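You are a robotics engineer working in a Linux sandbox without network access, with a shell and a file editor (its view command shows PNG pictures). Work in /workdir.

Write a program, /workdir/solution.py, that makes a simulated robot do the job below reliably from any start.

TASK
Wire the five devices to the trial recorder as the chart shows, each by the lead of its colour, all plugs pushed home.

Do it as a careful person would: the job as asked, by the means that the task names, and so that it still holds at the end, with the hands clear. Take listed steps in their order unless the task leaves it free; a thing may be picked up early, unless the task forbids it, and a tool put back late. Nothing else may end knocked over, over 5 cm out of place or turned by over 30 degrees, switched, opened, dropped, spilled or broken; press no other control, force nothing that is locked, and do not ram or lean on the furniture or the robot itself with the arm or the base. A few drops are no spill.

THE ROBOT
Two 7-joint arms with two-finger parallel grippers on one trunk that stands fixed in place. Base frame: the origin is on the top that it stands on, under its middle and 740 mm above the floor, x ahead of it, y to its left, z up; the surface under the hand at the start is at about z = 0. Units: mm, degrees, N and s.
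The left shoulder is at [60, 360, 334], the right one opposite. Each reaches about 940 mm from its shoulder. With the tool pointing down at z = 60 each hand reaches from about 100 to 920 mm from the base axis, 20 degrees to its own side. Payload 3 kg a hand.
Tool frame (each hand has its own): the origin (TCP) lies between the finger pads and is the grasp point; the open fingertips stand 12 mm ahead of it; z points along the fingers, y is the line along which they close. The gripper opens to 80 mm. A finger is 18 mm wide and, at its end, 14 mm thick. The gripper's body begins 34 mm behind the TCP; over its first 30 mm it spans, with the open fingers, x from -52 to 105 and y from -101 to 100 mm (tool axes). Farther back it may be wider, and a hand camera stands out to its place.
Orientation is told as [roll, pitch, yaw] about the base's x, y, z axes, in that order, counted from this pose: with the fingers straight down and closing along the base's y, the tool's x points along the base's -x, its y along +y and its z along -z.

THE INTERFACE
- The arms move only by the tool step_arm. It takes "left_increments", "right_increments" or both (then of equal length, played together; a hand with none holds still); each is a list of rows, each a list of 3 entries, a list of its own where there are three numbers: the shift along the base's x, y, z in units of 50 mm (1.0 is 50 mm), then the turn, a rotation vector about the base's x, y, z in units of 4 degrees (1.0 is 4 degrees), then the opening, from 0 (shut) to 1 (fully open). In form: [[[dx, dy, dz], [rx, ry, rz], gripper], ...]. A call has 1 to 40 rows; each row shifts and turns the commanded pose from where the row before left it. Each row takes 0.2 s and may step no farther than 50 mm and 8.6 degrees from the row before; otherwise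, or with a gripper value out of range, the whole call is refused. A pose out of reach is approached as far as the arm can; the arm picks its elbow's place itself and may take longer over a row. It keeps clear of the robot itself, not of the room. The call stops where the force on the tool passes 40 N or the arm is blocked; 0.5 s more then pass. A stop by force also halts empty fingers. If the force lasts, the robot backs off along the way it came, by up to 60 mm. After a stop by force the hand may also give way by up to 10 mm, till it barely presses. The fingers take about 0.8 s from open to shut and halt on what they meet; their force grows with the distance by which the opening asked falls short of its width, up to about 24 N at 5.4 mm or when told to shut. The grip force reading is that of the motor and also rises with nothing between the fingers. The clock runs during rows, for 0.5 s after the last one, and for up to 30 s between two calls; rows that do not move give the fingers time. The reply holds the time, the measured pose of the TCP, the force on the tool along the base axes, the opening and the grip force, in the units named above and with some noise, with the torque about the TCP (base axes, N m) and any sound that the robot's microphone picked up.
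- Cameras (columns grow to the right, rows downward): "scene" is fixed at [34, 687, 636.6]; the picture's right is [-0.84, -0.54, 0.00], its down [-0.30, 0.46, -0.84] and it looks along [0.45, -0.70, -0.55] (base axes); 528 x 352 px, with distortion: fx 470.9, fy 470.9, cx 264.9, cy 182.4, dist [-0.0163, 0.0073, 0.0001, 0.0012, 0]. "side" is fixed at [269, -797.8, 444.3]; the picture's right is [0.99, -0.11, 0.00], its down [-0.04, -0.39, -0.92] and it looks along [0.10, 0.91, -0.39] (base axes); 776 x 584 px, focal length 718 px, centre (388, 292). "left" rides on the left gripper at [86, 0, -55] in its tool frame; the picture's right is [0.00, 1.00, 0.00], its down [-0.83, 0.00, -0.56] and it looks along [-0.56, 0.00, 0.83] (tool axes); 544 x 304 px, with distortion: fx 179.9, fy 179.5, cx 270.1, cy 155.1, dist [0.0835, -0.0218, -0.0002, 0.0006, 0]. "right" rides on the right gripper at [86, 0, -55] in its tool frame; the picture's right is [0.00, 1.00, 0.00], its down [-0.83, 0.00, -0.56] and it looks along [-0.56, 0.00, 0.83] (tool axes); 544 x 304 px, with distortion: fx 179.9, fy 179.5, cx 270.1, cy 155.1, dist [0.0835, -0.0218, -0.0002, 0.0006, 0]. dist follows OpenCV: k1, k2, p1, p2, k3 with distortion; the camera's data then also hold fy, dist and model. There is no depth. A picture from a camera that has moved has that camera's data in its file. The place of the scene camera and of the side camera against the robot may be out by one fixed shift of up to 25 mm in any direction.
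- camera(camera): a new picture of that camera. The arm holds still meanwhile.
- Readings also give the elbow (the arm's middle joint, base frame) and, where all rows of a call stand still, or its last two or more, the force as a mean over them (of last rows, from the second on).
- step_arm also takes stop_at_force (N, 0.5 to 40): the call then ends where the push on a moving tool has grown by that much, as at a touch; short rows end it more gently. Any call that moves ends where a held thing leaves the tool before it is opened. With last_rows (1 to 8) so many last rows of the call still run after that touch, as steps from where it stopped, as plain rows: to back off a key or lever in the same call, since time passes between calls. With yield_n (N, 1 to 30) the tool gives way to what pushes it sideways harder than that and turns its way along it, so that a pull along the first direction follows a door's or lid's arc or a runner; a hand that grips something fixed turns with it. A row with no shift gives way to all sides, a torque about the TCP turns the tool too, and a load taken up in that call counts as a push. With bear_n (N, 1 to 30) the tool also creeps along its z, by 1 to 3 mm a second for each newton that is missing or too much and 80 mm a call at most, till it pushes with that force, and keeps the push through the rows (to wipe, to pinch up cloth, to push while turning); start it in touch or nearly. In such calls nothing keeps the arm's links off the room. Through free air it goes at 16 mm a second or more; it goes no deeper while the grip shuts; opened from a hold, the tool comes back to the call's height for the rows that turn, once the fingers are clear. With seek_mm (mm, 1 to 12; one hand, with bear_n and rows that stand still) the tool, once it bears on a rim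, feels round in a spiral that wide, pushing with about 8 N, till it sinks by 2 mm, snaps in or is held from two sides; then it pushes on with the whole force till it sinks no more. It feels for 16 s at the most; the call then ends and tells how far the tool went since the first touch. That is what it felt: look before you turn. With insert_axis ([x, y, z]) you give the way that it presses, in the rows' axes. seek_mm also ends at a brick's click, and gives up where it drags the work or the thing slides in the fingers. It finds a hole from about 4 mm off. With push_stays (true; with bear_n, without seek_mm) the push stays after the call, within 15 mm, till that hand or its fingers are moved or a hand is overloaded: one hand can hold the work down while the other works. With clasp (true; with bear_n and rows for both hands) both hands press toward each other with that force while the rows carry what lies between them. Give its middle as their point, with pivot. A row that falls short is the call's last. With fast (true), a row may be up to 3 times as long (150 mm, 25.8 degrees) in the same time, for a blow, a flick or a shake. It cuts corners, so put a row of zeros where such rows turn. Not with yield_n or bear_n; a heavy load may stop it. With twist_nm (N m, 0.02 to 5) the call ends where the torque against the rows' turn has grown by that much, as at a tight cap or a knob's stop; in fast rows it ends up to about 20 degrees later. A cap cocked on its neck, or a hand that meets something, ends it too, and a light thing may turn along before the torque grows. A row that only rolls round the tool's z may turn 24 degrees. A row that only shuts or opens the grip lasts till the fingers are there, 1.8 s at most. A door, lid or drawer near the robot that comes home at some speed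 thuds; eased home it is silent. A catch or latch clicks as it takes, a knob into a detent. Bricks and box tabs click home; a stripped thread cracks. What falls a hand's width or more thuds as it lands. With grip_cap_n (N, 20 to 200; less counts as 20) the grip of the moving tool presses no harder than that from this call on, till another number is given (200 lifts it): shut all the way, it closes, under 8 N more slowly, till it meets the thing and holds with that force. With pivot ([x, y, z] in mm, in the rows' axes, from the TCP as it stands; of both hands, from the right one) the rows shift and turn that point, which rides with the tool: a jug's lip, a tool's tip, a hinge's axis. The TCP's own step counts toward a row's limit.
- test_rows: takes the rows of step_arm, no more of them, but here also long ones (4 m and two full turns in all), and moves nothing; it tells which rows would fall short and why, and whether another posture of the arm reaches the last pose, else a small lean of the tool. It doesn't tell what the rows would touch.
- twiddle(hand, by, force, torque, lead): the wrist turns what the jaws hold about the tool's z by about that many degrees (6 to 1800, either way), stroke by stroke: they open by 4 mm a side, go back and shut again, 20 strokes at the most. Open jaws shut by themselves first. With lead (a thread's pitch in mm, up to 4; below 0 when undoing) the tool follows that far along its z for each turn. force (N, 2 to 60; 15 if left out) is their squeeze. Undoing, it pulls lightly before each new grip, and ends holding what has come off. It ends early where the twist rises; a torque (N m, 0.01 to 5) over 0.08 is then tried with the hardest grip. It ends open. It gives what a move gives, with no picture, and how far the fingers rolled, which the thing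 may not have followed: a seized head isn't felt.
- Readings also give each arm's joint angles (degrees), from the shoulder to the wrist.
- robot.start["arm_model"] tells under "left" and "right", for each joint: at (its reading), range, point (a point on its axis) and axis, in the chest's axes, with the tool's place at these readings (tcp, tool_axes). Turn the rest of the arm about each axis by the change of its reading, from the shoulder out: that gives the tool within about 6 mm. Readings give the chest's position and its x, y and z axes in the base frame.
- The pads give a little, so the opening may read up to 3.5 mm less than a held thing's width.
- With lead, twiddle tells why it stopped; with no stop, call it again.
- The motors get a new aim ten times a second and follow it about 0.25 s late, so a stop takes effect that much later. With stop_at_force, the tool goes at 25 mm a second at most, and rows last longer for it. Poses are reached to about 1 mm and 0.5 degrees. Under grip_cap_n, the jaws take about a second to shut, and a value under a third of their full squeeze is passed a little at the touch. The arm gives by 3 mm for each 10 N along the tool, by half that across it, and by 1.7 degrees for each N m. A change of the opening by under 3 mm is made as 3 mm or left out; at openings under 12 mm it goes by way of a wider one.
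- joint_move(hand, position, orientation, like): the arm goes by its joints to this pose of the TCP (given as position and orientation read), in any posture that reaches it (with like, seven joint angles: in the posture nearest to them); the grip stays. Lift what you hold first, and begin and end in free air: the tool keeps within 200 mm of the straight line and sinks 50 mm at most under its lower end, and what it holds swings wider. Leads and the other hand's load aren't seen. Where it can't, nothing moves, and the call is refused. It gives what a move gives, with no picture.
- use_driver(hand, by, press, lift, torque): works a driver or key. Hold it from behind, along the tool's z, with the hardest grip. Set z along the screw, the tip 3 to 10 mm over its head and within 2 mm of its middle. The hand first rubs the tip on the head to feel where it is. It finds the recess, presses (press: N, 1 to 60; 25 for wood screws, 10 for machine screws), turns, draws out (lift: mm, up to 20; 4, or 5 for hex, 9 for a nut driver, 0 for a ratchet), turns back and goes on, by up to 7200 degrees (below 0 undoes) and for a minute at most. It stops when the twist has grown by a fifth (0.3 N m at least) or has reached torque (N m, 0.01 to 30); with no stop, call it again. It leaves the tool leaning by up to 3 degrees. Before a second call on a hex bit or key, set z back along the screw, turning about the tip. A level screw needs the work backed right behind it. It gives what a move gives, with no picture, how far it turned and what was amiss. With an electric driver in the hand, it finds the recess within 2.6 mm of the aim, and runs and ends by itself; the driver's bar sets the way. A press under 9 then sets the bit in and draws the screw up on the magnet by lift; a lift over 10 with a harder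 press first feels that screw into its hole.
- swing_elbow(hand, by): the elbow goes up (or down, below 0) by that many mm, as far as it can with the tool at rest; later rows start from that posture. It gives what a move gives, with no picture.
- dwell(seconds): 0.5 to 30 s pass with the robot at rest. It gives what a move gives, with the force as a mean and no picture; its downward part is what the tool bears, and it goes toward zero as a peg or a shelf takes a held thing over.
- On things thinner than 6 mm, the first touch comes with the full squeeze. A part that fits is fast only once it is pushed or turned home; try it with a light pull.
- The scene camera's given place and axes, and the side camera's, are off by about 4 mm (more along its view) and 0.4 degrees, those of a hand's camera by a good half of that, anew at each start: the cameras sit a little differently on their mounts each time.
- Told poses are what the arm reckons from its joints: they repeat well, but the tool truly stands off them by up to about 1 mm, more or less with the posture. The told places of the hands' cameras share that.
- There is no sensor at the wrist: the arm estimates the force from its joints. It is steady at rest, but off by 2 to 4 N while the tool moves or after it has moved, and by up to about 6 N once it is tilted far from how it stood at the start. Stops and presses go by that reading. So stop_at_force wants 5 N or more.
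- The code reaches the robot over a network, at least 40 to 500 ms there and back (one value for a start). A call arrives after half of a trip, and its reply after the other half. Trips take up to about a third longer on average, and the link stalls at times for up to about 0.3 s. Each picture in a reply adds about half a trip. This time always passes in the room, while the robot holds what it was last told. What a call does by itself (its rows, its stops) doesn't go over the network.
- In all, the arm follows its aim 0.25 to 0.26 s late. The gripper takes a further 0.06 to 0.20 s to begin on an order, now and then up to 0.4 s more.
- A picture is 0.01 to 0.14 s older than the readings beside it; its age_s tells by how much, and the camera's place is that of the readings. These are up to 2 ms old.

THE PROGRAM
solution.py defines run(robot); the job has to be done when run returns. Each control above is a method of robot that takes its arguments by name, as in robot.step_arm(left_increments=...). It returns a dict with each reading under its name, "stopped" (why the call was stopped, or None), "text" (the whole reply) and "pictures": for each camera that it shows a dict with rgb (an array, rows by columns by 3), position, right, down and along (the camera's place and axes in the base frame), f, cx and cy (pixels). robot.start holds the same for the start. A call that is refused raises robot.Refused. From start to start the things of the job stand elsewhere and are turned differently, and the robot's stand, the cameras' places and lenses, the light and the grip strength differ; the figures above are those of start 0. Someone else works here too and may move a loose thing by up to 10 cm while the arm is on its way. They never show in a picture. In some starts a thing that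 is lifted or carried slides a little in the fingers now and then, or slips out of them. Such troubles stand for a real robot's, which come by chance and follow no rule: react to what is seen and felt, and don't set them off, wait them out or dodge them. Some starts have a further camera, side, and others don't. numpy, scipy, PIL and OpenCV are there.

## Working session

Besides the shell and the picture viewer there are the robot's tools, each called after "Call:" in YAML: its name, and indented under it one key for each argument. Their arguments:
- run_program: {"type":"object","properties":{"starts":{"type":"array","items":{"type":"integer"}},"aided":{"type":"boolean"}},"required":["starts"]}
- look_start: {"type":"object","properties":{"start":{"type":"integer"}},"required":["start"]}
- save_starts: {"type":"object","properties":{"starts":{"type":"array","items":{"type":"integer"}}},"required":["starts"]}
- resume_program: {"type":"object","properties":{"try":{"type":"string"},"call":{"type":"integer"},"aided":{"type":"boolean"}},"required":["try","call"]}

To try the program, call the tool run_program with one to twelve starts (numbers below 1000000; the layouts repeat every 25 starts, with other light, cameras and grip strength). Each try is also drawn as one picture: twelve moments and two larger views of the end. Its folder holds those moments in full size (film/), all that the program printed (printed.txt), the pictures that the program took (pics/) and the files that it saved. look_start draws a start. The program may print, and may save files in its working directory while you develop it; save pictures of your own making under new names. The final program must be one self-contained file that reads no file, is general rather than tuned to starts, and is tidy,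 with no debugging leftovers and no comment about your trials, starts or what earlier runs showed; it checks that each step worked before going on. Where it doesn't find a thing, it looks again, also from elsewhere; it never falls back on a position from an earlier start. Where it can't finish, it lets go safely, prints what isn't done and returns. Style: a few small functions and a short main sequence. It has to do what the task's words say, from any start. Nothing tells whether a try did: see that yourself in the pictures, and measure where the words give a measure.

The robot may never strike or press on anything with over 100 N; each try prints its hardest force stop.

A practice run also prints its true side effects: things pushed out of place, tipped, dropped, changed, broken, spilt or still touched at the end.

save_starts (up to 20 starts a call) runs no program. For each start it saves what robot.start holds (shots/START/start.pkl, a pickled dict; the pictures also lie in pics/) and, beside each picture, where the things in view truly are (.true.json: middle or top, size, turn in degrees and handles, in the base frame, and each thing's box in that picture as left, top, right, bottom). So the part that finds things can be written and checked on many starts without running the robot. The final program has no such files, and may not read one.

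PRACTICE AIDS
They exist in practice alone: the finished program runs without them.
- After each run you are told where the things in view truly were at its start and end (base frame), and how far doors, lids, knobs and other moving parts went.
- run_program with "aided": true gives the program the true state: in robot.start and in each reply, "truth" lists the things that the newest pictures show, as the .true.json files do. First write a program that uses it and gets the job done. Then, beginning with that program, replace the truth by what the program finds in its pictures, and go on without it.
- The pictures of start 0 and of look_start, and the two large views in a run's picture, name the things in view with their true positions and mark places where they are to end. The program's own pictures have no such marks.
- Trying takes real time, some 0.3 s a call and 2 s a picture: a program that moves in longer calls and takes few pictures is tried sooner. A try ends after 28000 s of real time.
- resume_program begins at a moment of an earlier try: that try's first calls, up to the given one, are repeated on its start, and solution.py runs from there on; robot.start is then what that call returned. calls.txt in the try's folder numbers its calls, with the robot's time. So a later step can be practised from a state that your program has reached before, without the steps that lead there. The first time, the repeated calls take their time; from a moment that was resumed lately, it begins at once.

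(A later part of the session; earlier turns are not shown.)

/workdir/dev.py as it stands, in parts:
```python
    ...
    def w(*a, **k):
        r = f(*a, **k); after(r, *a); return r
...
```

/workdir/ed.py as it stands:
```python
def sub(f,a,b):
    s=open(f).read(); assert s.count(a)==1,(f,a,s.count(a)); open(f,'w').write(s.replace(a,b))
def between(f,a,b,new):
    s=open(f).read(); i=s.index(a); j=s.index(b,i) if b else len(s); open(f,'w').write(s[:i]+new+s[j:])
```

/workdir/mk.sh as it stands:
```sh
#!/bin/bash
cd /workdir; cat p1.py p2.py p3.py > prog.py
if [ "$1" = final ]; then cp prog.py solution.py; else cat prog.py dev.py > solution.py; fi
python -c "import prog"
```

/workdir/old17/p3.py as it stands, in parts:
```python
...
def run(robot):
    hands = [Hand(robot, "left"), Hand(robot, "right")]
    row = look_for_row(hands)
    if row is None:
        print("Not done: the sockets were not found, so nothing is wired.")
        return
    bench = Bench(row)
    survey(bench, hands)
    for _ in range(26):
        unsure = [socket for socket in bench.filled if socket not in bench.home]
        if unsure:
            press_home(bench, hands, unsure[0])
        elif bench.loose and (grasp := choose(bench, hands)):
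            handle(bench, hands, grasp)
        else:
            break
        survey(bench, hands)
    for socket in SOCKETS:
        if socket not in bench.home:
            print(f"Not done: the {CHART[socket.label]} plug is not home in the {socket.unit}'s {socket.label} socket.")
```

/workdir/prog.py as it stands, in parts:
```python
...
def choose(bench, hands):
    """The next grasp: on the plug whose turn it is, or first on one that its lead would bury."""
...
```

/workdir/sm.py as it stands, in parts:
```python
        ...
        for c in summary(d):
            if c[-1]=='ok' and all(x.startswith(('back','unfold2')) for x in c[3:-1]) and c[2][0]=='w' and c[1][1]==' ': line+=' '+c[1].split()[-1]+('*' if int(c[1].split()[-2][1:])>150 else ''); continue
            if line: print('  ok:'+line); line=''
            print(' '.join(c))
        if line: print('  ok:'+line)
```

Call:
run_program:
  starts: [2,11,14,4,6,12,13,0,15,16,17,18]

```text
start 2: the program crashed; ended at 783 s after 310 calls; force stops 0; side effects: none; picture: runs/020_start2/film.png
truly, at the start (base frame, mm): green lead middle [233.0, 70.0, 3.0]; green plug middle [367.0, 73.0, 8.0], turned -99.0 degrees; green plug middle [359.0, 26.0, 8.0], turned -99.0 degrees; blue lead middle [220.0, 153.0, 3.0]; blue plug middle [340.0, 187.0, 7.0], turned -85.0 degrees; blue plug middle [344.0, 139.0, 7.0], turned -85.0 degrees; orange lead middle [278.0, -101.0, 3.0]; orange plug middle [390.0, -46.0, 7.0], turned -75.0 degrees; orange plug middle [403.0, -92.0, 7.0], turned -75.0 degrees; red lead middle [294.0, -285.0, 3.0]; red plug middle [423.0, -323.0, 8.0], turned -117.0 degrees; red plug middle [401.0, -366.0, 8.0], turned -117.0 degrees; black lead middle [217.0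, -205.0, 3.0]; black plug middle [334.0, -165.0, 6.0], turned -82.0 degrees; black plug middle [341.0, -213.0, 6.0], turned -83.0 degrees; wiring chart middle [689.0, -65.0, 173.0], turned -90.0 degrees
truly, at the end (base frame, mm): green lead middle [358.0, 146.0, 17.0]; green plug middle [454.0, 305.0, 35.0], turned -90.0 degrees; green plug middle [453.0, -2.0, 35.0], turned -90.0 degrees; blue lead middle [351.0, 99.0, 15.0]; blue plug middle [445.0, 220.0, 35.0], turned -89.0 degrees; blue plug middle [445.0, -49.0, 34.0], turned -92.0 degrees; orange lead middle [324.0, 93.0, 16.0]; orange plug middle [445.0, 135.0, 35.0], turned -90.0 degrees; orange plug middle [445.0, 46.0, 34.0], turned -90.0 degrees; red lead middle [324.0, -193.0, 16.0]; red plug middle [453.0, -146.0, 35.0], turned -90.0 degrees; red plug middle [454.0, -245.0, 35.0], turned -90.0 degrees; black lead middle [342.0, -226.0, 19.0]; black plug middle [443.0, -99.0, 35.0], turned -88.0 degrees; black plug middle [442.0, -358.0, 35.0], turned -96.0 degrees; wiring chart middle [689.0, -65.0, 173.0], turned -90.0 degrees
cycles 15 calls 253 real 1319
Traceback (most recent call last):
  File "solution.py", line 1003, in run
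    try: _run(robot)
         ~~~~^^^^^^^
  File "solution.py", line 934, in run
    elif grasp := choose(bench, hands):
                  ~~~~~~^^^^^^^^^^^^^^
  File "solution.py", line 686, in choose
    orders, options = lead_orders(bench), []
                      ~~~~~~~~~~~^^^^^^^
  File "solution.py", line 661, in lead_orders
    cost = 300 * sum(harm[pair] for pair in combinations(order, 2)) + 1500 * len(bench.free(order[0]))
                                                                                            ~~~~~^^^
IndexError: tuple index out of range

start 11: the program crashed; ended at 1015 s after 432 calls; force stops 0; side effects: none; picture: runs/020_start11/film.png
truly, at the start (base frame, mm): green lead middle [312.0, 266.0, 4.0]; green plug middle [440.0, 247.0, 8.0], turned -114.0 degrees; green plug middle [430.0, 192.0, 8.0], turned -110.0 degrees; blue lead middle [358.0, 273.0, 4.0]; blue plug middle [455.0, 351.0, 7.0], turned -60.0 degrees; blue plug middle [478.0, 309.0, 7.0], turned -61.0 degrees; orange lead middle [305.0, 53.0, 3.0]; orange plug middle [413.0, 114.0, 7.0], turned -71.0 degrees; orange plug middle [430.0, 69.0, 7.0], turned -71.0 degrees; red lead middle [342.0, -169.0, 3.0]; red plug middle [469.0, -212.0, 8.0], turned -119.0 degrees; red plug middle [445.0, -254.0, 8.0], turned -119.0 degrees; black lead middle [243.0, -26.0, 3.0]; black plug middle [366.0, -11.0, 6.0], turned -93.0 degrees; black plug middle [362.0, -59.0, 6.0], turned -96.0 degrees; wiring chart middle [729.0, 43.0, 173.0], turned -91.0 degrees
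truly, at the end (base frame, mm): green lead middle [406.0, 252.0, 17.0]; green plug middle [504.0, 405.0, 35.0], turned -89.0 degrees; green plug middle [503.0, 98.0, 35.0], turned -91.0 degrees; blue lead middle [395.0, 183.0, 22.0]; blue plug middle [494.0, 320.0, 35.0], turned -90.0 degrees; blue plug middle [495.0, 50.0, 35.0], turned -90.0 degrees; orange lead middle [375.0, 191.0, 16.0]; orange plug middle [495.0, 235.0, 35.0], turned -90.0 degrees; orange plug middle [495.0, 146.0, 35.0], turned -91.0 degrees; red lead middle [374.0, -93.0, 15.0]; red plug middle [503.0, -46.0, 35.0], turned -90.0 degrees; red plug middle [504.0, -145.0, 35.0], turned -90.0 degrees; black lead middle [395.0, -128.0, 18.0]; black plug middle [493.0, 2.0, 35.0], turned -90.0 degrees; black plug middle [493.0, -260.0, 35.0], turned -90.0 degrees; wiring chart middle [729.0, 43.0, 173.0], turned -91.0 degrees
cycles 24 calls 348 real 1656
Traceback (most recent call last):
  File "solution.py", line 1003, in run
    try: _run(robot)
         ~~~~^^^^^^^
  File "solution.py", line 934, in run
    elif grasp := choose(bench, hands):
                  ~~~~~~^^^^^^^^^^^^^^
  File "solution.py", line 686, in choose
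    orders, options = lead_orders(bench), []
                      ~~~~~~~~~~~^^^^^^^
  File "solution.py", line 661, in lead_orders
    cost = 300 * sum(harm[pair] for pair in combinations(order, 2)) + 1500 * len(bench.free(order[0]))
                                                                                            ~~~~~^^^
IndexError: tuple index out of range

start 14: the program crashed; ended at 946 s after 420 calls; force stops 1, the hardest at 40 N; side effects: none; picture: runs/020_start14/film.png
truly, at the start (base frame, mm): green lead middle [311.0, 153.0, 3.0]; green plug middle [436.0, 201.0, 8.0], turned -79.0 degrees; green plug middle [444.0, 154.0, 8.0], turned -79.0 degrees; blue lead middle [310.0, 254.0, 3.0]; blue plug middle [403.0, 338.0, 7.0], turned -59.0 degrees; blue plug middle [428.0, 297.0, 7.0], turned -59.0 degrees; orange lead middle [343.0, -58.0, 3.0]; orange plug middle [454.0, -6.0, 7.0], turned -70.0 degrees; orange plug middle [470.0, -51.0, 7.0], turned -70.0 degrees; red lead middle [332.0, -245.0, 4.0]; red plug middle [458.0, -285.0, 7.0], turned -117.0 degrees; red plug middle [440.0, -327.0, 7.0], turned -122.0 degrees; black lead middle [282.0, -160.0, 3.0]; black plug middle [383.0, -88.0, 6.0], turned -65.0 degrees; black plug middle [401.0, -132.0, 6.0], turned -69.0 degrees; wiring chart middle [730.0, -77.0, 173.0], turned -90.0 degrees
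truly, at the end (base frame, mm): green lead middle [408.0, 202.0, 17.0]; green plug middle [504.0, 355.0, 35.0], turned -90.0 degrees; green plug middle [503.0, 48.0, 35.0], turned -90.0 degrees; blue lead middle [395.0, 136.0, 21.0]; blue plug middle [495.0, 271.0, 35.0], turned -91.0 degrees; blue plug middle [495.0, 0.0, 35.0], turned -90.0 degrees; orange lead middle [375.0, 151.0, 16.0]; orange plug middle [495.0, 185.0, 35.0], turned -90.0 degrees; orange plug middle [495.0, 97.0, 35.0], turned -92.0 degrees; red lead middle [375.0, -144.0, 15.0]; red plug middle [503.0, -96.0, 35.0], turned -90.0 degrees; red plug middle [504.0, -195.0, 35.0], turned -90.0 degrees; black lead middle [400.0, -191.0, 23.0]; black plug middle [493.0, -48.0, 35.0], turned -90.0 degrees; black plug middle [493.0, -310.0, 35.0], turned -89.0 degrees; wiring chart middle [730.0, -77.0, 173.0], turned -90.0 degrees
cycles 23 calls 340 real 1634
Traceback (most recent call last):
  File "solution.py", line 1003, in run
    try: _run(robot)
         ~~~~^^^^^^^
  File "solution.py", line 934, in run
    elif grasp := choose(bench, hands):
                  ~~~~~~^^^^^^^^^^^^^^
  File "solution.py", line 686, in choose
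    orders, options = lead_orders(bench), []
                      ~~~~~~~~~~~^^^^^^^
  File "solution.py", line 661, in lead_orders
    cost = 300 * sum(harm[pair] for pair in combinations(order, 2)) + 1500 * len(bench.free(order[0]))
                                                                                            ~~~~~^^^
IndexError: tuple index out of range

start 4: the program crashed; ended at 945 s after 390 calls; force stops 2, the hardest at 43 N; side effects: none; picture: runs/020_start4/film.png
truly, at the start (base frame, mm): green lead middle [227.0, 18.0, 3.0]; green plug middle [341.0, 87.0, 8.0], turned -70.0 degrees; green plug middle [358.0, 42.0, 8.0], turned -70.0 degrees; blue lead middle [294.0, 295.0, 3.0]; blue plug middle [419.0, 287.0, 7.0], turned -104.0 degrees; blue plug middle [407.0, 241.0, 7.0], turned -104.0 degrees; orange lead middle [331.0, 5.0, 5.0]; orange plug middle [459.0, 12.0, 7.0], turned -107.0 degrees; orange plug middle [444.0, -33.0, 7.0], turned -107.0 degrees; red lead middle [353.0, -241.0, 3.0]; red plug middle [481.0, -285.0, 8.0], turned -123.0 degrees; red plug middle [455.0, -325.0, 8.0], turned -123.0 degrees; black lead middle [305.0, -140.0, 3.0]; black plug middle [421.0, -183.0, 6.0], turned -122.0 degrees; black plug middle [396.0, -223.0, 6.0], turned -122.0 degrees; wiring chart middle [730.0, -31.0, 173.0], turned -90.0 degrees
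truly, at the end (base frame, mm): green lead middle [407.0, 150.0, 18.0]; green plug middle [502.0, 305.0, 35.0], turned -90.0 degrees; green plug middle [504.0, -2.0, 35.0], turned -90.0 degrees; blue lead middle [393.0, 85.0, 19.0]; blue plug middle [494.0, 219.0, 35.0], turned -88.0 degrees; blue plug middle [495.0, -49.0, 35.0], turned -92.0 degrees; orange lead middle [377.0, 73.0, 16.0]; orange plug middle [495.0, 135.0, 35.0], turned -89.0 degrees; orange plug middle [495.0, 46.0, 35.0], turned -90.0 degrees; red lead middle [375.0, -197.0, 16.0]; red plug middle [504.0, -146.0, 35.0], turned -90.0 degrees; red plug middle [504.0, -245.0, 35.0], turned -90.0 degrees; black lead middle [394.0, -228.0, 19.0]; black plug middle [493.0, -98.0, 35.0], turned -90.0 degrees; black plug middle [493.0, -359.0, 35.0], turned -92.0 degrees; wiring chart middle [730.0, -31.0, 173.0], turned -90.0 degrees
cycles 19 calls 313 real 1726
Traceback (most recent call last):
  File "solution.py", line 1003, in run
    try: _run(robot)
         ~~~~^^^^^^^
  File "solution.py", line 934, in run
    elif grasp := choose(bench, hands):
                  ~~~~~~^^^^^^^^^^^^^^
  File "solution.py", line 686, in choose
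    orders, options = lead_orders(bench), []
                      ~~~~~~~~~~~^^^^^^^
  File "solution.py", line 661, in lead_orders
    cost = 300 * sum(harm[pair] for pair in combinations(order, 2)) + 1500 * len(bench.free(order[0]))
                                                                                            ~~~~~^^^
IndexError: tuple index out of range

start 6: the program crashed; ended at 1069 s after 424 calls; force stops 0; side effects: none; picture: runs/020_start6/film.png
truly, at the start (base frame, mm): green lead middle [186.0, 42.0, 3.0]; green plug middle [320.0, 55.0, 8.0], turned -95.0 degrees; green plug middle [315.0, 7.0, 8.0], turned -95.0 degrees; blue lead middle [349.0, 118.0, 3.0]; blue plug middle [451.0, 191.0, 7.0], turned -65.0 degrees; blue plug middle [471.0, 147.0, 7.0], turned -65.0 degrees; orange lead middle [311.0, 34.0, 5.0]; orange plug middle [432.0, 12.0, 7.0], turned -113.0 degrees; orange plug middle [413.0, -32.0, 7.0], turned -113.0 degrees; red lead middle [194.0, -212.0, 6.0]; red plug middle [327.0, -212.0, 8.0], turned -100.0 degrees; red plug middle [315.0, -272.0, 7.0], turned -115.0 degrees; black lead middle [268.0, -182.0, 3.0]; black plug middle [363.0, -106.0, 6.0], turned -67.0 degrees; black plug middle [391.0, -150.0, 6.0], turned -65.0 degrees; wiring chart middle [726.0, 17.0, 173.0], turned -89.0 degrees
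truly, at the end (base frame, mm): green lead middle [406.0, 202.0, 23.0]; green plug middle [504.0, 355.0, 35.0], turned -90.0 degrees; green plug middle [503.0, 48.0, 35.0], turned -90.0 degrees; blue lead middle [396.0, 135.0, 18.0]; blue plug middle [495.0, 270.0, 35.0], turned -90.0 degrees; blue plug middle [495.0, 0.0, 35.0], turned -90.0 degrees; orange lead middle [376.0, 142.0, 15.0]; orange plug middle [495.0, 185.0, 35.0], turned -90.0 degrees; orange plug middle [495.0, 96.0, 35.0], turned -90.0 degrees; red lead middle [385.0, -133.0, 18.0]; red plug middle [503.0, -195.0, 35.0], turned -90.0 degrees; red plug middle [504.0, -96.0, 35.0], turned -90.0 degrees; black lead middle [393.0, -179.0, 18.0]; black plug middle [493.0, -49.0, 35.0], turned -88.0 degrees; black plug middle [493.0, -309.0, 35.0], turned -92.0 degrees; wiring chart middle [726.0, 17.0, 173.0], turned -89.0 degrees
cycles 22 calls 336 real 1853
Traceback (most recent call last):
  File "solution.py", line 1003, in run
    try: _run(robot)
         ~~~~^^^^^^^
  File "solution.py", line 934, in run
    elif grasp := choose(bench, hands):
                  ~~~~~~^^^^^^^^^^^^^^
  File "solution.py", line 686, in choose
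    orders, options = lead_orders(bench), []
                      ~~~~~~~~~~~^^^^^^^
  File "solution.py", line 661, in lead_orders
    cost = 300 * sum(harm[pair] for pair in combinations(order, 2)) + 1500 * len(bench.free(order[0]))
                                                                                            ~~~~~^^^
IndexError: tuple index out of range

start 12: the program crashed; ended at 758 s after 320 calls; force stops 0; side effects: none; picture: runs/020_start12/film.png
truly, at the start (base frame, mm): green lead middle [284.0, 162.0, 4.0]; green plug middle [414.0, 123.0, 8.0], turned -110.0 degrees; green plug middle [388.0, 83.0, 8.0], turned -116.0 degrees; blue lead middle [347.0, 194.0, 3.0]; blue plug middle [435.0, 282.0, 7.0], turned -55.0 degrees; blue plug middle [463.0, 243.0, 7.0], turned -56.0 degrees; orange lead middle [330.0, -57.0, 3.0]; orange plug middle [452.0, -42.0, 7.0], turned -91.0 degrees; orange plug middle [451.0, -90.0, 7.0], turned -91.0 degrees; red lead middle [252.0, -196.0, 3.0]; red plug middle [379.0, -239.0, 8.0], turned -119.0 degrees; red plug middle [356.0, -281.0, 8.0], turned -119.0 degrees; black lead middle [244.0, -49.0, 3.0]; black plug middle [365.0, -75.0, 6.0], turned -114.0 degrees; black plug middle [345.0, -119.0, 6.0], turned -114.0 degrees; wiring chart middle [728.0, 11.0, 173.0], turned -89.0 degrees
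truly, at the end (base frame, mm): green lead middle [407.0, 201.0, 16.0]; green plug middle [503.0, 355.0, 35.0], turned -90.0 degrees; green plug middle [503.0, 48.0, 35.0], turned -90.0 degrees; blue lead middle [397.0, 138.0, 19.0]; blue plug middle [495.0, 270.0, 35.0], turned -90.0 degrees; blue plug middle [494.0, 1.0, 35.0], turned -92.0 degrees; orange lead middle [374.0, 137.0, 15.0]; orange plug middle [495.0, 184.0, 35.0], turned -87.0 degrees; orange plug middle [495.0, 96.0, 35.0], turned -89.0 degrees; red lead middle [374.0, -142.0, 16.0]; red plug middle [504.0, -96.0, 35.0], turned -90.0 degrees; red plug middle [504.0, -195.0, 35.0], turned -90.0 degrees; black lead middle [394.0, -179.0, 19.0]; black plug middle [493.0, -49.0, 35.0], turned -89.0 degrees; black plug middle [493.0, -310.0, 35.0], turned -91.0 degrees; wiring chart middle [728.0, 11.0, 173.0], turned -89.0 degrees
cycles 16 calls 264 real 1373
Traceback (most recent call last):
  File "solution.py", line 1003, in run
    try: _run(robot)
         ~~~~^^^^^^^
  File "solution.py", line 934, in run
    elif grasp := choose(bench, hands):
                  ~~~~~~^^^^^^^^^^^^^^
  File "solution.py", line 686, in choose
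    orders, options = lead_orders(bench), []
                      ~~~~~~~~~~~^^^^^^^
  File "solution.py", line 661, in lead_orders
    cost = 300 * sum(harm[pair] for pair in combinations(order, 2)) + 1500 * len(bench.free(order[0]))
                                                                                            ~~~~~^^^
IndexError: tuple index out of range

start 13: the program crashed; ended at 814 s after 331 calls; force stops 0; side effects: none; picture: runs/020_start13/film.png
truly, at the start (base frame, mm): green lead middle [335.0, -44.0, 3.0]; green plug middle [455.0, 15.0, 8.0], turned -74.0 degrees; green plug middle [468.0, -31.0, 8.0], turned -74.0 degrees; blue lead middle [257.0, 95.0, 3.0]; blue plug middle [347.0, 183.0, 7.0], turned -57.0 degrees; blue plug middle [373.0, 143.0, 7.0], turned -57.0 degrees; orange lead middle [363.0, -199.0, 7.0]; orange plug middle [459.0, -122.0, 7.0], turned -63.0 degrees; orange plug middle [481.0, -165.0, 7.0], turned -63.0 degrees; red lead middle [266.0, -382.0, 3.0]; red plug middle [388.0, -328.0, 8.0], turned -76.0 degrees; red plug middle [400.0, -375.0, 8.0], turned -76.0 degrees; black lead middle [262.0, -195.0, 2.0]; black plug middle [382.0, -169.0, 6.0], turned -89.0 degrees; black plug middle [383.0, -217.0, 6.0], turned -89.0 degrees; wiring chart middle [740.0, -109.0, 173.0], turned -90.0 degrees
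truly, at the end (base frame, mm): green lead middle [407.0, 102.0, 17.0]; green plug middle [503.0, 255.0, 35.0], turned -89.0 degrees; green plug middle [503.0, -52.0, 35.0], turned -91.0 degrees; blue lead middle [395.0, 31.0, 23.0]; blue plug middle [495.0, 170.0, 35.0], turned -90.0 degrees; blue plug middle [495.0, -99.0, 34.0], turned -92.0 degrees; orange lead middle [376.0, 35.0, 16.0]; orange plug middle [495.0, 85.0, 35.0], turned -89.0 degrees; orange plug middle [495.0, -4.0, 34.0], turned -90.0 degrees; red lead middle [374.0, -248.0, 16.0]; red plug middle [504.0, -196.0, 35.0], turned -90.0 degrees; red plug middle [503.0, -295.0, 35.0], turned -90.0 degrees; black lead middle [394.0, -278.0, 21.0]; black plug middle [493.0, -148.0, 35.0], turned -89.0 degrees; black plug middle [493.0, -410.0, 36.0], turned -90.0 degrees; wiring chart middle [740.0, -109.0, 173.0], turned -90.0 degrees
cycles 18 calls 267 real 1411
Traceback (most recent call last):
  File "solution.py", line 1003, in run
    try: _run(robot)
         ~~~~^^^^^^^
  File "solution.py", line 934, in run
    elif grasp := choose(bench, hands):
                  ~~~~~~^^^^^^^^^^^^^^
  File "solution.py", line 686, in choose
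    orders, options = lead_orders(bench), []
                      ~~~~~~~~~~~^^^^^^^
  File "solution.py", line 661, in lead_orders
    cost = 300 * sum(harm[pair] for pair in combinations(order, 2)) + 1500 * len(bench.free(order[0]))
                                                                                            ~~~~~^^^
IndexError: tuple index out of range

start 0: the program crashed; ended at 1317 s after 484 calls; force stops 0; side effects: none; picture: runs/020_start0/film.png
truly, at the start (base frame, mm): green lead middle [236.0, 91.0, 3.0]; green plug middle [354.0, 154.0, 7.0], turned -71.0 degrees; green plug middle [368.0, 109.0, 8.0], turned -72.0 degrees; blue lead middle [336.0, 249.0, 3.0]; blue plug middle [461.0, 263.0, 7.0], turned -94.0 degrees; blue plug middle [457.0, 216.0, 7.0], turned -94.0 degrees; orange lead middle [350.0, 111.0, 3.0]; orange plug middle [474.0, 121.0, 7.0], turned -96.0 degrees; orange plug middle [470.0, 73.0, 7.0], turned -97.0 degrees; red lead middle [286.0, -201.0, 3.0]; red plug middle [409.0, -256.0, 8.0], turned -124.0 degrees; red plug middle [381.0, -296.0, 8.0], turned -124.0 degrees; black lead middle [356.0, -114.0, 3.0]; black plug middle [475.0, -148.0, 6.0], turned -117.0 degrees; black plug middle [453.0, -190.0, 6.0], turned -117.0 degrees; wiring chart middle [737.0, 15.0, 173.0], turned -89.0 degrees
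truly, at the end (base frame, mm): green lead middle [409.0, 205.0, 17.0]; green plug middle [503.0, 355.0, 35.0], turned -90.0 degrees; green plug middle [503.0, 48.0, 35.0], turned -91.0 degrees; blue lead middle [410.0, 147.0, 15.0]; blue plug middle [494.0, 270.0, 35.0], turned -89.0 degrees; blue plug middle [495.0, 1.0, 35.0], turned -93.0 degrees; orange lead middle [397.0, 176.0, 17.0]; orange plug middle [495.0, 185.0, 35.0], turned -90.0 degrees; orange plug middle [495.0, 97.0, 35.0], turned -93.0 degrees; red lead middle [375.0, -151.0, 14.0]; red plug middle [503.0, -96.0, 35.0], turned -90.0 degrees; red plug middle [504.0, -195.0, 35.0], turned -90.0 degrees; black lead middle [395.0, -157.0, 20.0]; black plug middle [493.0, -48.0, 36.0], turned -89.0 degrees; black plug middle [491.0, -305.0, 36.0], turned -103.0 degrees; wiring chart middle [737.0, 15.0, 173.0], turned -89.0 degrees
cycles 27 calls 389 real 2287
Traceback (most recent call last):
  File "solution.py", line 1003, in run
    try: _run(robot)
         ~~~~^^^^^^^
  File "solution.py", line 934, in run
    elif grasp := choose(bench, hands):
                  ~~~~~~^^^^^^^^^^^^^^
  File "solution.py", line 686, in choose
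    orders, options = lead_orders(bench), []
                      ~~~~~~~~~~~^^^^^^^
  File "solution.py", line 661, in lead_orders
    cost = 300 * sum(harm[pair] for pair in combinations(order, 2)) + 1500 * len(bench.free(order[0]))
                                                                                            ~~~~~^^^
IndexError: tuple index out of range

start 15: the program crashed; ended at 848 s after 359 calls; force stops 0; side effects: none; picture: runs/020_start15/film.png
truly, at the start (base frame, mm): green lead middle [357.0, 145.0, 5.0]; green plug middle [486.0, 103.0, 8.0], turned -124.0 degrees; green plug middle [460.0, 63.0, 8.0], turned -124.0 degrees; blue lead middle [225.0, 154.0, 3.0]; blue plug middle [309.0, 247.0, 7.0], turned -53.0 degrees; blue plug middle [338.0, 209.0, 7.0], turned -53.0 degrees; orange lead middle [341.0, -144.0, 3.0]; orange plug middle [448.0, -80.0, 7.0], turned -70.0 degrees; orange plug middle [465.0, -125.0, 7.0], turned -70.0 degrees; red lead middle [255.0, -275.0, 4.0]; red plug middle [380.0, -329.0, 7.0], turned -122.0 degrees; red plug middle [351.0, -365.0, 7.0], turned -119.0 degrees; black lead middle [271.0, -216.0, 3.0]; black plug middle [396.0, -205.0, 6.0], turned -92.0 degrees; black plug middle [387.0, -250.0, 6.0], turned -98.0 degrees; wiring chart middle [733.0, -45.0, 173.0], turned -92.0 degrees
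truly, at the end (base frame, mm): green lead middle [407.0, 150.0, 20.0]; green plug middle [503.0, 305.0, 35.0], turned -89.0 degrees; green plug middle [504.0, -2.0, 35.0], turned -90.0 degrees; blue lead middle [392.0, 85.0, 18.0]; blue plug middle [495.0, 219.0, 35.0], turned -87.0 degrees; blue plug middle [494.0, -49.0, 35.0], turned -94.0 degrees; orange lead middle [374.0, 92.0, 18.0]; orange plug middle [495.0, 135.0, 35.0], turned -90.0 degrees; orange plug middle [495.0, 46.0, 36.0], turned -90.0 degrees; red lead middle [374.0, -198.0, 16.0]; red plug middle [503.0, -146.0, 35.0], turned -90.0 degrees; red plug middle [504.0, -245.0, 35.0], turned -90.0 degrees; black lead middle [393.0, -226.0, 18.0]; black plug middle [493.0, -99.0, 35.0], turned -89.0 degrees; black plug middle [492.0, -358.0, 35.0], turned -95.0 degrees; wiring chart middle [733.0, -45.0, 173.0], turned -92.0 degrees
cycles 20 calls 282 real 1477
Traceback (most recent call last):
  File "solution.py", line 1003, in run
    try: _run(robot)
         ~~~~^^^^^^^
  File "solution.py", line 934, in run
    elif grasp := choose(bench, hands):
                  ~~~~~~^^^^^^^^^^^^^^
  File "solution.py", line 686, in choose
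    orders, options = lead_orders(bench), []
                      ~~~~~~~~~~~^^^^^^^
  File "solution.py", line 661, in lead_orders
    cost = 300 * sum(harm[pair] for pair in combinations(order, 2)) + 1500 * len(bench.free(order[0]))
                                                                                            ~~~~~^^^
IndexError: tuple index out of range

start 16: the program crashed; ended at 846 s after 374 calls; force stops 0; side effects: none; picture: runs/020_start16/film.png
truly, at the start (base frame, mm): green lead middle [297.0, 117.0, 3.0]; green plug middle [431.0, 116.0, 8.0], turned -101.0 degrees; green plug middle [422.0, 69.0, 8.0], turned -101.0 degrees; blue lead middle [309.0, 184.0, 3.0]; blue plug middle [431.0, 215.0, 7.0], turned -86.0 degrees; blue plug middle [434.0, 167.0, 7.0], turned -86.0 degrees; orange lead middle [309.0, -20.0, 3.0]; orange plug middle [427.0, 21.0, 7.0], turned -82.0 degrees; orange plug middle [434.0, -26.0, 7.0], turned -82.0 degrees; red lead middle [303.0, -315.0, 3.0]; red plug middle [436.0, -335.0, 8.0], turned -109.0 degrees; red plug middle [420.0, -381.0, 8.0], turned -109.0 degrees; black lead middle [365.0, -169.0, 3.0]; black plug middle [484.0, -199.0, 6.0], turned -116.0 degrees; black plug middle [464.0, -243.0, 6.0], turned -116.0 degrees; wiring chart middle [730.0, -104.0, 173.0], turned -92.0 degrees
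truly, at the end (base frame, mm): green lead middle [407.0, 101.0, 23.0]; green plug middle [504.0, 255.0, 35.0], turned -90.0 degrees; green plug middle [504.0, -52.0, 35.0], turned -90.0 degrees; blue lead middle [395.0, 35.0, 20.0]; blue plug middle [494.0, 170.0, 35.0], turned -91.0 degrees; blue plug middle [495.0, -100.0, 35.0], turned -90.0 degrees; orange lead middle [375.0, 40.0, 14.0]; orange plug middle [495.0, 85.0, 35.0], turned -90.0 degrees; orange plug middle [495.0, -4.0, 35.0], turned -90.0 degrees; red lead middle [374.0, -247.0, 16.0]; red plug middle [503.0, -196.0, 35.0], turned -90.0 degrees; red plug middle [504.0, -295.0, 35.0], turned -90.0 degrees; black lead middle [394.0, -278.0, 20.0]; black plug middle [493.0, -148.0, 34.0], turned -89.0 degrees; black plug middle [493.0, -410.0, 36.0], turned -91.0 degrees; wiring chart middle [730.0, -104.0, 173.0], turned -92.0 degrees
cycles 20 calls 303 real 1485
Traceback (most recent call last):
  File "solution.py", line 1003, in run
    try: _run(robot)
         ~~~~^^^^^^^
  File "solution.py", line 934, in run
    elif grasp := choose(bench, hands):
                  ~~~~~~^^^^^^^^^^^^^^
  File "solution.py", line 686, in choose
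    orders, options = lead_orders(bench), []
                      ~~~~~~~~~~~^^^^^^^
  File "solution.py", line 661, in lead_orders
    cost = 300 * sum(harm[pair] for pair in combinations(order, 2)) + 1500 * len(bench.free(order[0]))
                                                                                            ~~~~~^^^
IndexError: tuple index out of range

start 17: the program crashed; ended at 628 s after 256 calls; force stops 0; side effects: none; picture: runs/020_start17/film.png
truly, at the start (base frame, mm): green lead middle [347.0, 102.0, 3.0]; green plug middle [446.0, 192.0, 8.0], turned -59.0 degrees; green plug middle [471.0, 151.0, 8.0], turned -59.0 degrees; blue lead middle [248.0, 389.0, 3.0]; blue plug middle [368.0, 354.0, 7.0], turned -117.0 degrees; blue plug middle [346.0, 311.0, 7.0], turned -117.0 degrees; orange lead middle [346.0, -38.0, 3.0]; orange plug middle [451.0, -42.0, 7.0], turned -77.0 degrees; orange plug middle [462.0, -89.0, 7.0], turned -77.0 degrees; red lead middle [311.0, -134.0, 4.0]; red plug middle [444.0, -164.0, 8.0], turned -122.0 degrees; red plug middle [418.0, -205.0, 8.0], turned -122.0 degrees; black lead middle [247.0, -71.0, 2.0]; black plug middle [370.0, -71.0, 6.0], turned -101.0 degrees; black plug middle [361.0, -118.0, 6.0], turned -101.0 degrees; wiring chart middle [736.0, 44.0, 173.0], turned -90.0 degrees
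truly, at the end (base frame, mm): green lead middle [409.0, 247.0, 19.0]; green plug middle [504.0, 405.0, 35.0], turned -90.0 degrees; green plug middle [503.0, 98.0, 35.0], turned -90.0 degrees; blue lead middle [396.0, 192.0, 16.0]; blue plug middle [495.0, 319.0, 35.0], turned -87.0 degrees; blue plug middle [495.0, 51.0, 35.0], turned -91.0 degrees; orange lead middle [388.0, 228.0, 18.0]; orange plug middle [495.0, 235.0, 35.0], turned -90.0 degrees; orange plug middle [495.0, 146.0, 36.0], turned -91.0 degrees; red lead middle [376.0, -106.0, 15.0]; red plug middle [504.0, -46.0, 35.0], turned -90.0 degrees; red plug middle [504.0, -145.0, 35.0], turned -90.0 degrees; black lead middle [393.0, -126.0, 19.0]; black plug middle [493.0, 2.0, 35.0], turned -89.0 degrees; black plug middle [493.0, -258.0, 35.0], turned -95.0 degrees; wiring chart middle [736.0, 44.0, 173.0], turned -90.0 degrees
cycles 12 calls 211 real 1131
Traceback (most recent call last):
  File "solution.py", line 1003, in run
    try: _run(robot)
         ~~~~^^^^^^^
  File "solution.py", line 934, in run
    elif grasp := choose(bench, hands):
                  ~~~~~~^^^^^^^^^^^^^^
  File "solution.py", line 686, in choose
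    orders, options = lead_orders(bench), []
                      ~~~~~~~~~~~^^^^^^^
  File "solution.py", line 661, in lead_orders
    cost = 300 * sum(harm[pair] for pair in combinations(order, 2)) + 1500 * len(bench.free(order[0]))
                                                                                            ~~~~~^^^
IndexError: tuple index out of range

start 18: the program crashed; ended at 1300 s after 533 calls; force stops 1, the hardest at 40 N; side effects: none; picture: runs/020_start18/film.png
truly, at the start (base frame, mm): green lead middle [281.0, 179.0, 4.0]; green plug middle [413.0, 201.0, 7.0], turned -91.0 degrees; green plug middle [411.0, 153.0, 7.0], turned -93.0 degrees; blue lead middle [362.0, 282.0, 3.0]; blue plug middle [463.0, 357.0, 7.0], turned -65.0 degrees; blue plug middle [483.0, 314.0, 7.0], turned -64.0 degrees; orange lead middle [344.0, 103.0, 4.0]; orange plug middle [463.0, 63.0, 7.0], turned -115.0 degrees; orange plug middle [440.0, 21.0, 7.0], turned -121.0 degrees; red lead middle [288.0, -208.0, 4.0]; red plug middle [408.0, -264.0, 8.0], turned -128.0 degrees; red plug middle [382.0, -305.0, 8.0], turned -125.0 degrees; black lead middle [329.0, -229.0, 3.0]; black plug middle [420.0, -147.0, 6.0], turned -60.0 degrees; black plug middle [446.0, -189.0, 6.0], turned -60.0 degrees; wiring chart middle [733.0, 0.0, 173.0], turned -90.0 degrees
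truly, at the end (base frame, mm): green lead middle [408.0, 200.0, 17.0]; green plug middle [504.0, 355.0, 35.0], turned -90.0 degrees; green plug middle [504.0, 48.0, 35.0], turned -90.0 degrees; blue lead middle [394.0, 127.0, 18.0]; blue plug middle [495.0, 269.0, 35.0], turned -87.0 degrees; blue plug middle [494.0, 1.0, 35.0], turned -93.0 degrees; orange lead middle [399.0, 182.0, 17.0]; orange plug middle [495.0, 185.0, 35.0], turned -89.0 degrees; orange plug middle [495.0, 97.0, 35.0], turned -92.0 degrees; red lead middle [387.0, -147.0, 27.0]; red plug middle [504.0, -195.0, 35.0], turned 90.0 degrees; red plug middle [503.0, -96.0, 35.0], turned 90.0 degrees; black lead middle [401.0, -161.0, 18.0]; black plug middle [492.0, -50.0, 34.0], turned -85.0 degrees; black plug middle [493.0, -308.0, 35.0], turned -95.0 degrees; wiring chart middle [733.0, 0.0, 173.0], turned -90.0 degrees
cycles 31 calls 422 real 2531
Traceback (most recent call last):
  File "solution.py", line 1003, in run
    try: _run(robot)
         ~~~~^^^^^^^
  File "solution.py", line 934, in run
    elif grasp := choose(bench, hands):
                  ~~~~~~^^^^^^^^^^^^^^
  File "solution.py", line 686, in choose
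    orders, options = lead_orders(bench), []
                      ~~~~~~~~~~~^^^^^^^
  File "solution.py", line 661, in lead_orders
    cost = 300 * sum(harm[pair] for pair in combinations(order, 2)) + 1500 * len(bench.free(order[0]))
                                                                                            ~~~~~^^^
IndexError: tuple index out of range
```

```bash
cd /workdir && python - <<'EOF'
from ed import *
sub('p3.py','elif grasp := choose(bench, hands):','elif bench.loose and (grasp := choose(bench, hands)):')
between('sm.py',"            if c[-1]=='ok'","        if line: print('  ok:'+line)\n",'''            w=c[1].split() if len(c)>1 else []
            plain=len(w)==9 and all(re.match(r'w\\d|ok$|lay',x) for x in c[2:]) and len(c)==4 and int(w[6][1:])<30
            if plain: line+=' '+(w[-1] if c[-1]=='ok' else '%s:%s%s>%s%s'%(c[0].split()[0],w[1],w[2],c[-1][3:],'' if 'aside' in w[-1] else '~'))+('*' if int(w[-2][1:])>150 else ''); continue
            if line: print('  ok:'+line); line=''
            print(' '.join(c))
''')
EOF
./mk.sh; python sm.py '020_start*' | cut -c1-330
```

```text
== runs/020_start0
  ok: p8:bla(450,-189)>(398,-148) p11:bla(422,-172)>(398,-148)
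p14 h0/0 r bla (418,-170) y-22 s0 l6 h54 c0 ~aside w2.9 lay(390,-148)
  ok: p17:ora(464,73)>(358,16) recMIC devMIC p26:ora(402,51)>(354,20) devCAM recCAM p35:bla(409,-176)>(398,-148) p38:bla(423,-173)>(390,-148) recSTOP devSTOP recHEAT
p50 h7/7 views4 found10 r ora (442,33) y-61 s0 l6 h174 c285 ~devHEAT back130 w0.0 NOTAKE
p54 h7/7 views4 found10 l ora (441,35) y-64 s50 l6 h124 c125 ~devHEAT back100 w4.8 !force(407,146,15) NOTAKE
p58 h7/7 views4 found10 l ora (439,51) y-64 s0 l6 h214 c264 ~devHEAT back130 !force(363,229,20) NOTAKE
p62 h7/7 l ora (432,53) y-71 s50 l6 h224 c70 ~devHEAT back130 w0.0 NOTAKE
p64 h7/7 l ora (433,51) y-71 s25 l6 h224 c34 ~devHEAT back130 w2.5 !force(340,270,14) NOTAKE
p66 h6/7 !force(463,95,40) PRESS recorder HEAT True
p68 h7/7 l ora (428,53) y-72 s0 l6 h114 c291 ~devHEAT back103 w4.0 !force(401,154,16) NOTAKE
  ok: devHEAT
p74 h8/8 r bla (412,-176) y-28 s0 l6 h54 c41 ~devSCREEN back38 w3.1 lay(386,-148)
p77 h8/8 r bla (394,-171) y-24 s0 l10 h16 c245 devSCREEN back20 w20.4 ok
p80 h9/9 l bla (474,-148) y-17 s0 l6 h144 c92 ~recSCREEN back130 w3.1 !force(221,-188,102) NOTAKE
  ok: recSCREEN
p85 h10/10
== runs/020_start2
  ok: p8:ora(386,-46)>(330,-56) p11:gre(349,28)>(262,-4) devCAM recCAM recMIC devMIC devHEAT recHEAT* p32:red(391,-361)>(302,-352)
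p35 h6/6 l red (405,-318) y-16 s0 l6 h54 c13 ~aside back29 w2.5 lay(374,-256)
  ok: recSCREEN devSCREEN recSTOP devSTOP
p50 h10/10
== runs/020_start4
p8 h0/0 r red (445,-320) y-32 s0 l6 h64 c4 ~aside back19 w2.9 lay(418,-396)
p11 h0/0 views4 found10 r bla (394,-223) y-32 s0 l10 h16 c0 devSCREEN w20.2 ok
  ok: recSCREEN p19:gre(331,83)>(302,160) p22:gre(348,38)>(418,88)*
p25 h1/2 PRESS recorder SCREEN True
p27 h2/2 r red (463,-282) y-2 s0 l16 h21 c0 recSTOP back26 w13.4 ok
  ok: devSTOP p33:ora(456,-45)>(386,-64) recCAM p39:gre(362,148)>(198,284)*
p42 h5/5 views6 found9 unfold75 r blu (205,240) y133 s180 l10 h16 c172 ~devCAM NOTAKE
p49 h5/5 r blu (207,239) y133 s180 l6 h64 c103 ~devCAM back62 w2.6 lay(270,180)
p52 h5/5 r blu (269,182) y99 s0 l22 h26 c102 devCAM w16.3 !force(475,218,52) ok
  ok: devHEAT
p58 h7/7 l ora (421,-85) y-52 s0 l27 h21 c0 recHEAT back20 w16.3 ok
  ok: recMIC devMIC
p67 h10/10
== runs/020_start6
  ok: p8:ora(430,12)>(438,92) devCAM recCAM devHEAT
p20 h3/3 views6 found9 l ora (411,-32) y-27 s0 l10 h16 c0 recHEAT w16.3 ok
p27 h4/4 l red (317,-211) y-10 s0 l6 h94 c6 ~aside back91 w2.6 NOTAKE
  ok: recSCREEN
p33 h5/5 l bla (429,-168) y8 s0 l6 h74 c0 ~devSCREEN back76 w2.6 NOTAKE
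p36 h5/5 views6 found9 r bla (359,-194) y-9 s0 l10 h11 c0 ~devSCREEN w20.2 lay(358,-216)
  ok: devSCREEN
p46 h6/6 l gre (320,38) y-4 s0 l6 h64 c76 ~recMIC back50 w2.6 lay(258,8)
  ok: devMIC recMIC p55:red(244,-228)>(234,-200)~ p58:red(239,-214)>(234,-196)~
p61 h8/8 l red (236,-216) y-139 s180 l6 h54 c0 ~recSTOP w2.9 lay(226,-200)
p64 h8/8 l red (219,-199) y-129 s50 l6 h54 c0 ~recSTOP w2.6 lay(218,-196)
  ok: recSTOP
p70 h9/9 l red (322,-184) y-129 s180 l10 h16 c225 ~devSTOP back44 w13.8 lay(406,-176)
p73 h9/9 l red (407,-176) y-98 s50 l6 h64 c2 ~devSTOP back23 w2.9 lay(418,-160)
  ok: devSTOP
p79 h10/10
== runs/020_start11
  ok: p8:red(436,-249)>(422,-296) recSCREEN devSCREEN p17:ora(411,114)>(366,120)
p20 h1/2 !force(464,-259,39) PRESS device SCREEN True
p22 h2/2 l blu (451,349) y29 s0 l16 h26 c0 ~aside w16.0 !force(409,444,18) lay(422,444)
  ok: p25:ora(427,68)>(422,60) recMIC
p31 h3/3 l gre (437,265) y30 s0 l6 h74 c5 ~devMIC back101 w2.7 NOTAKE
p34 h3/3 l gre (354,226) y63 s0 l10 h16 c0 devMIC back44 w13.7 ok
  ok: recSTOP devSTOP devHEAT recHEAT
p49 h8/8 AIMFAIL l blu (478,310) yaw25 hold16
p52 h8/8 AIMFAIL l blu (478,310) yaw25 hold16
p55 h8/8 l blu (479,310) y25 s0 l6 h54 c0 ~aside w2.3 lay(430,276)
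  ok: devCAM
p61 h8/9 PRESS recorder SCREEN True
p63 h9/9 r blu (429,274) y-2 s0 l6 h54 c28 ~recCAM back53 w3.1 !force(361,278,20) NOTAKE
p66 h9/9 r blu (413,259) y-15 s0 l6 h94 c0 ~recCAM back97 w2.7 NOTAKE
p69 h9/9 r blu (339,277) y-35 s0 l10 h21 c0 recCAM back26 w16.4 ok
p72 h9/10 !force(465,-259,40) PRESS device SCREEN True
p74 h10/10
== runs/020_start12
  ok: p8:blu(434,279)>(354,316) recMIC devMIC devHEAT recHEAT
p23 h4/4 r red (369,-233) y-29 s0 l10 h16 c0 ~aside back32 w13.6 lay(406,-192)
  ok: recSCREEN devSCREEN recSTOP devSTOP recCAM
p41 h9/9 r blu (407,320) y73 s0 l6 h214 c49 ~devCAM back130 w2.4 !force(305,106,16) !force(306,107,31) NOTAKE
p43 h9/9 l blu (409,219) y48 s0 l22 h26 c14 devCAM w16.4 NOSNAP
p46 h9/10 !force(459,269,39) PRESS device CAM False
p48 h9/10 !force(463,269,40) PRESS device CAM True
p50 h10/10
== runs/020_start13
  ok: p8:blu(370,141)>(430,120) recMIC devMIC devHEAT
p20 h3/3 AIMFAIL r ora (475,-146) yaw-45 hold16
p23 h3/3 AIMFAIL r ora (474,-146) yaw-45 hold16
p26 h3/3 r ora (474,-146) y-45 s25 l6 h54 c0 ~recHEAT w2.8 lay(422,-164)
  ok: recHEAT devCAM
p35 h5/5 l blu (434,115) y20 s0 l10 h16 c242 recCAM w16.2 !held_(427,114,66) NOTAKE
p38 h5/5 r blu (452,74) y-16 s0 l6 h134 c0 ~recCAM back130 w3.1 NOTAKE
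p40 h5/5 l blu (337,124) y-23 s0 l10 h16 c0 recCAM back11 w16.2 ok
  ok: p43:bla(382,-217)>(402,-244) recSTOP devSTOP recSCREEN devSCREEN
p58 h10/10
== runs/020_start14
  ok: p8:blu(401,337)>(366,340) p11:blu(426,295)>(322,272) recMIC devMIC p20:bla(398,-132)>(406,-144)
p23 h2/2 l bla (383,-87) y25 s0 l6 h64 c36 ~aside back23 w2.2 lay(202,-108)
  ok: recSTOP devSTOP
p32 h4/4 l ora (452,-6) y19 s0 l16 h26 c0 devHEAT w16.2 NOSNAP
p35 h4/5 !force(460,185,39) PRESS device HEAT False
p37 h4/5 PRESS device HEAT True
p39 h5/5 AIMFAIL l ora (469,-44) yaw-29 hold26
p42 h5/5 AIMFAIL l ora (469,-44) yaw-29 hold26
p45 h5/5 r ora (466,-43) y-31 s25 l6 h54 c0 ~recHEAT w2.2 lay(422,-32)
  ok: recHEAT recSCREEN
p54 h7/7 r bla (409,-106) y-1 s0 l6 h154 c0 ~devSCREEN back130 !force(278,-116,13) w3.0 !force(208,-56,16) !force(203,-57,82) NOTAKE
p56 h7/7 r bla (339,-75) y35 s0 l6 h104 c0 ~devSCREEN back93 w2.7 NOTAKE
p59 h6/7 !force(463,-47,40) PRESS recorder SCREEN True
p61 h7/7 r bla (272,-107) y-17 s0 l10 h16 c0 devSCREEN back10 w20.0 ok
  ok: recCAM
p67 h9/9 l blu (346,294) y77 s0 l22 h26 c0 devCAM w15.9 !force(477,272,48) ok
p70 h10/10
== runs/020_start15
  ok: recMIC
p11 h1/1 AIMFAIL l gre (476,99) yaw-3 hold26
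p14 h1/1 AIMFAIL l gre (476,99) yaw-2 hold26
p17 h1/1 AIMFAIL l gre (476,99) yaw-2 hold26
p20 h1/1 AIMFAIL l gre (475,98) yaw-3 hold26
p23 h1/1 AIMFAIL l gre (476,99) yaw-3 hold26
  ok: p26:ora(444,-81)>(402,-80) recCAM
p32 h2/2 r blu (314,232) y87 s0 l22 h26 c0 devCAM w15.8 !force(477,219,48) NOSNAP
p35 h2/3 PRESS device CAM True
p37 h3/3 l gre (476,99) y-4 s0 l6 h74 c0 ~devMIC back70 w2.2 !force(343,87,84) NOTAKE
  ok: devMIC devHEAT recHEAT
p49 h6/6 l red (370,-322) y-31 s0 l10 h16 c0 ~aside w13.7 !force(292,-301,26) lay(294,-300)
p52 h6/6 views6 found9 r bla (378,-249) y-6 s0 l10 h16 c0 devSCREEN w20.2 ok
p59 h7/7 views4 found10 r bla (395,-204) y5 s0 l10 h16 c0 recSCREEN w20.2 ok
  ok: devSTOP
p67 h9/9 r red (451,-221) y-7 s0 l10 h26 c93 recSTOP back26 w13.7 ok
p70 h10/10
== runs/020_start16
  ok: p8:gre(411,70)>(226,52)
p11 h0/0 r bla (485,-199) y-25 s0 l6 h64 c0 ~aside w3.0 lay(422,-156)
  ok: devHEAT
p17 h1/1 AIMFAIL r ora (482,-21) yaw-5 hold16
p20 h1/1 AIMFAIL r ora (481,-20) yaw-5 hold16
p23 h1/1 r ora (476,-20) y-7 s0 l6 h54 c0 ~recHEAT back23 w3.0 lay(422,-12)
p26 h1/1 r ora (432,-24) y-28 s0 l10 h16 c0 recHEAT w16.3 !held_(417,-23,89) !force(423,-22,26) NOTAKE
  ok: recHEAT recSTOP devSTOP recSCREEN
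p41 h5/5 r bla (459,-242) y-12 s0 l6 h54 c92 ~devSCREEN back50 w2.6 lay(390,-244)
p44 h5/5 r bla (392,-268) y-41 s0 l10 h26 c278 devSCREEN back14 w20.4 ok
p47 h6/6 l gre (388,117) y-8 s0 l10 h21 c3 ~aside back14 w13.7 lay(314,124)
  ok: recCAM p53:blu(430,194)>(422,192)~ devCAM recMIC devMIC
p65 h10/10
== runs/020_start17
  ok: recCAM devCAM recMIC devMIC devHEAT recHEAT p26:red(410,-199)>(410,-296) recSCREEN devSCREEN recSTOP devSTOP
p41 h10/10
== runs/020_start18
p8 h0/0 r red (400,-258) y-38 s0 l10 h16 c49 ~aside w14.0 !force(424,-360,28) lay(426,-360)
  ok: recSCREEN
p14 h1/1 r bla (447,-189) y33 s0 l22 h21 c0 devSCREEN w20.2 !held_(428,-194,49) !force(433,-194,21) NOTAKE
p17 h1/1 AIMFAIL r bla (476,-224) yaw-12 hold16
p20 h1/1 AIMFAIL r bla (476,-224) yaw-12 hold16
p23 h1/1 r bla (476,-224) y-12 s0 l6 h54 c0 ~devSCREEN w2.8 lay(422,-224)
p26 h1/1 views4 found10 r bla (425,-230) y-11 s0 l10 h16 c0 devSCREEN w20.2 ok
  ok: p31:gre(403,201)>(402,220) p34:gre(401,152)>(422,140)
p37 h2/2 AIMFAIL l ora (469,60) yaw-26 hold26
p40 h2/2 AIMFAIL l ora (468,60) yaw-26 hold26
  ok: p43:ora(438,22)>(394,-16) p46:gre(402,220)>(438,176)
p49 h2/2 AIMFAIL l blu (482,313) yaw26 hold21
  ok: devCAM
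p55 h3/3 r blu (482,313) y26 s0 l6 h174 c0 ~recCAM back70 w3.2 NOTAKE
  ok: recCAM
p60 h4/4 l ora (463,62) y-24 s0 l6 h54 c0 ~aside w2.8 POP !force(341,81,45) lay(358,84)
  ok: p63:ora(402,78)>(434,100) recCAM
p69 h4/4 l ora (434,100) y-1 s0 l10 h11 c0 ~aside w16.4 !force(373,60,118) lay(374,60)
  ok: recMIC devMIC recHEAT
p81 h7/7 l ora (407,65) y-83 s0 l22 h26 c222 devHEAT back32 w16.4 ok
p84 h8/8 r red (387,-350) y-78 s0 l6 h74 c14 ~devSTOP back91 w3.2 NOTAKE
p87 h8/8 l red (340,-260) y-91 s0 l6 h54 c7 ~recSTOP w2.8 lay(282,-244)
p90 h8/8 r red (373,-262) y-70 s0 l10 h16 c116 recSTOP w14.0 NOTIN !force(328,-275,23) lay(330,-276)
  ok: recSTOP devSTOP
p99 h10/10
```

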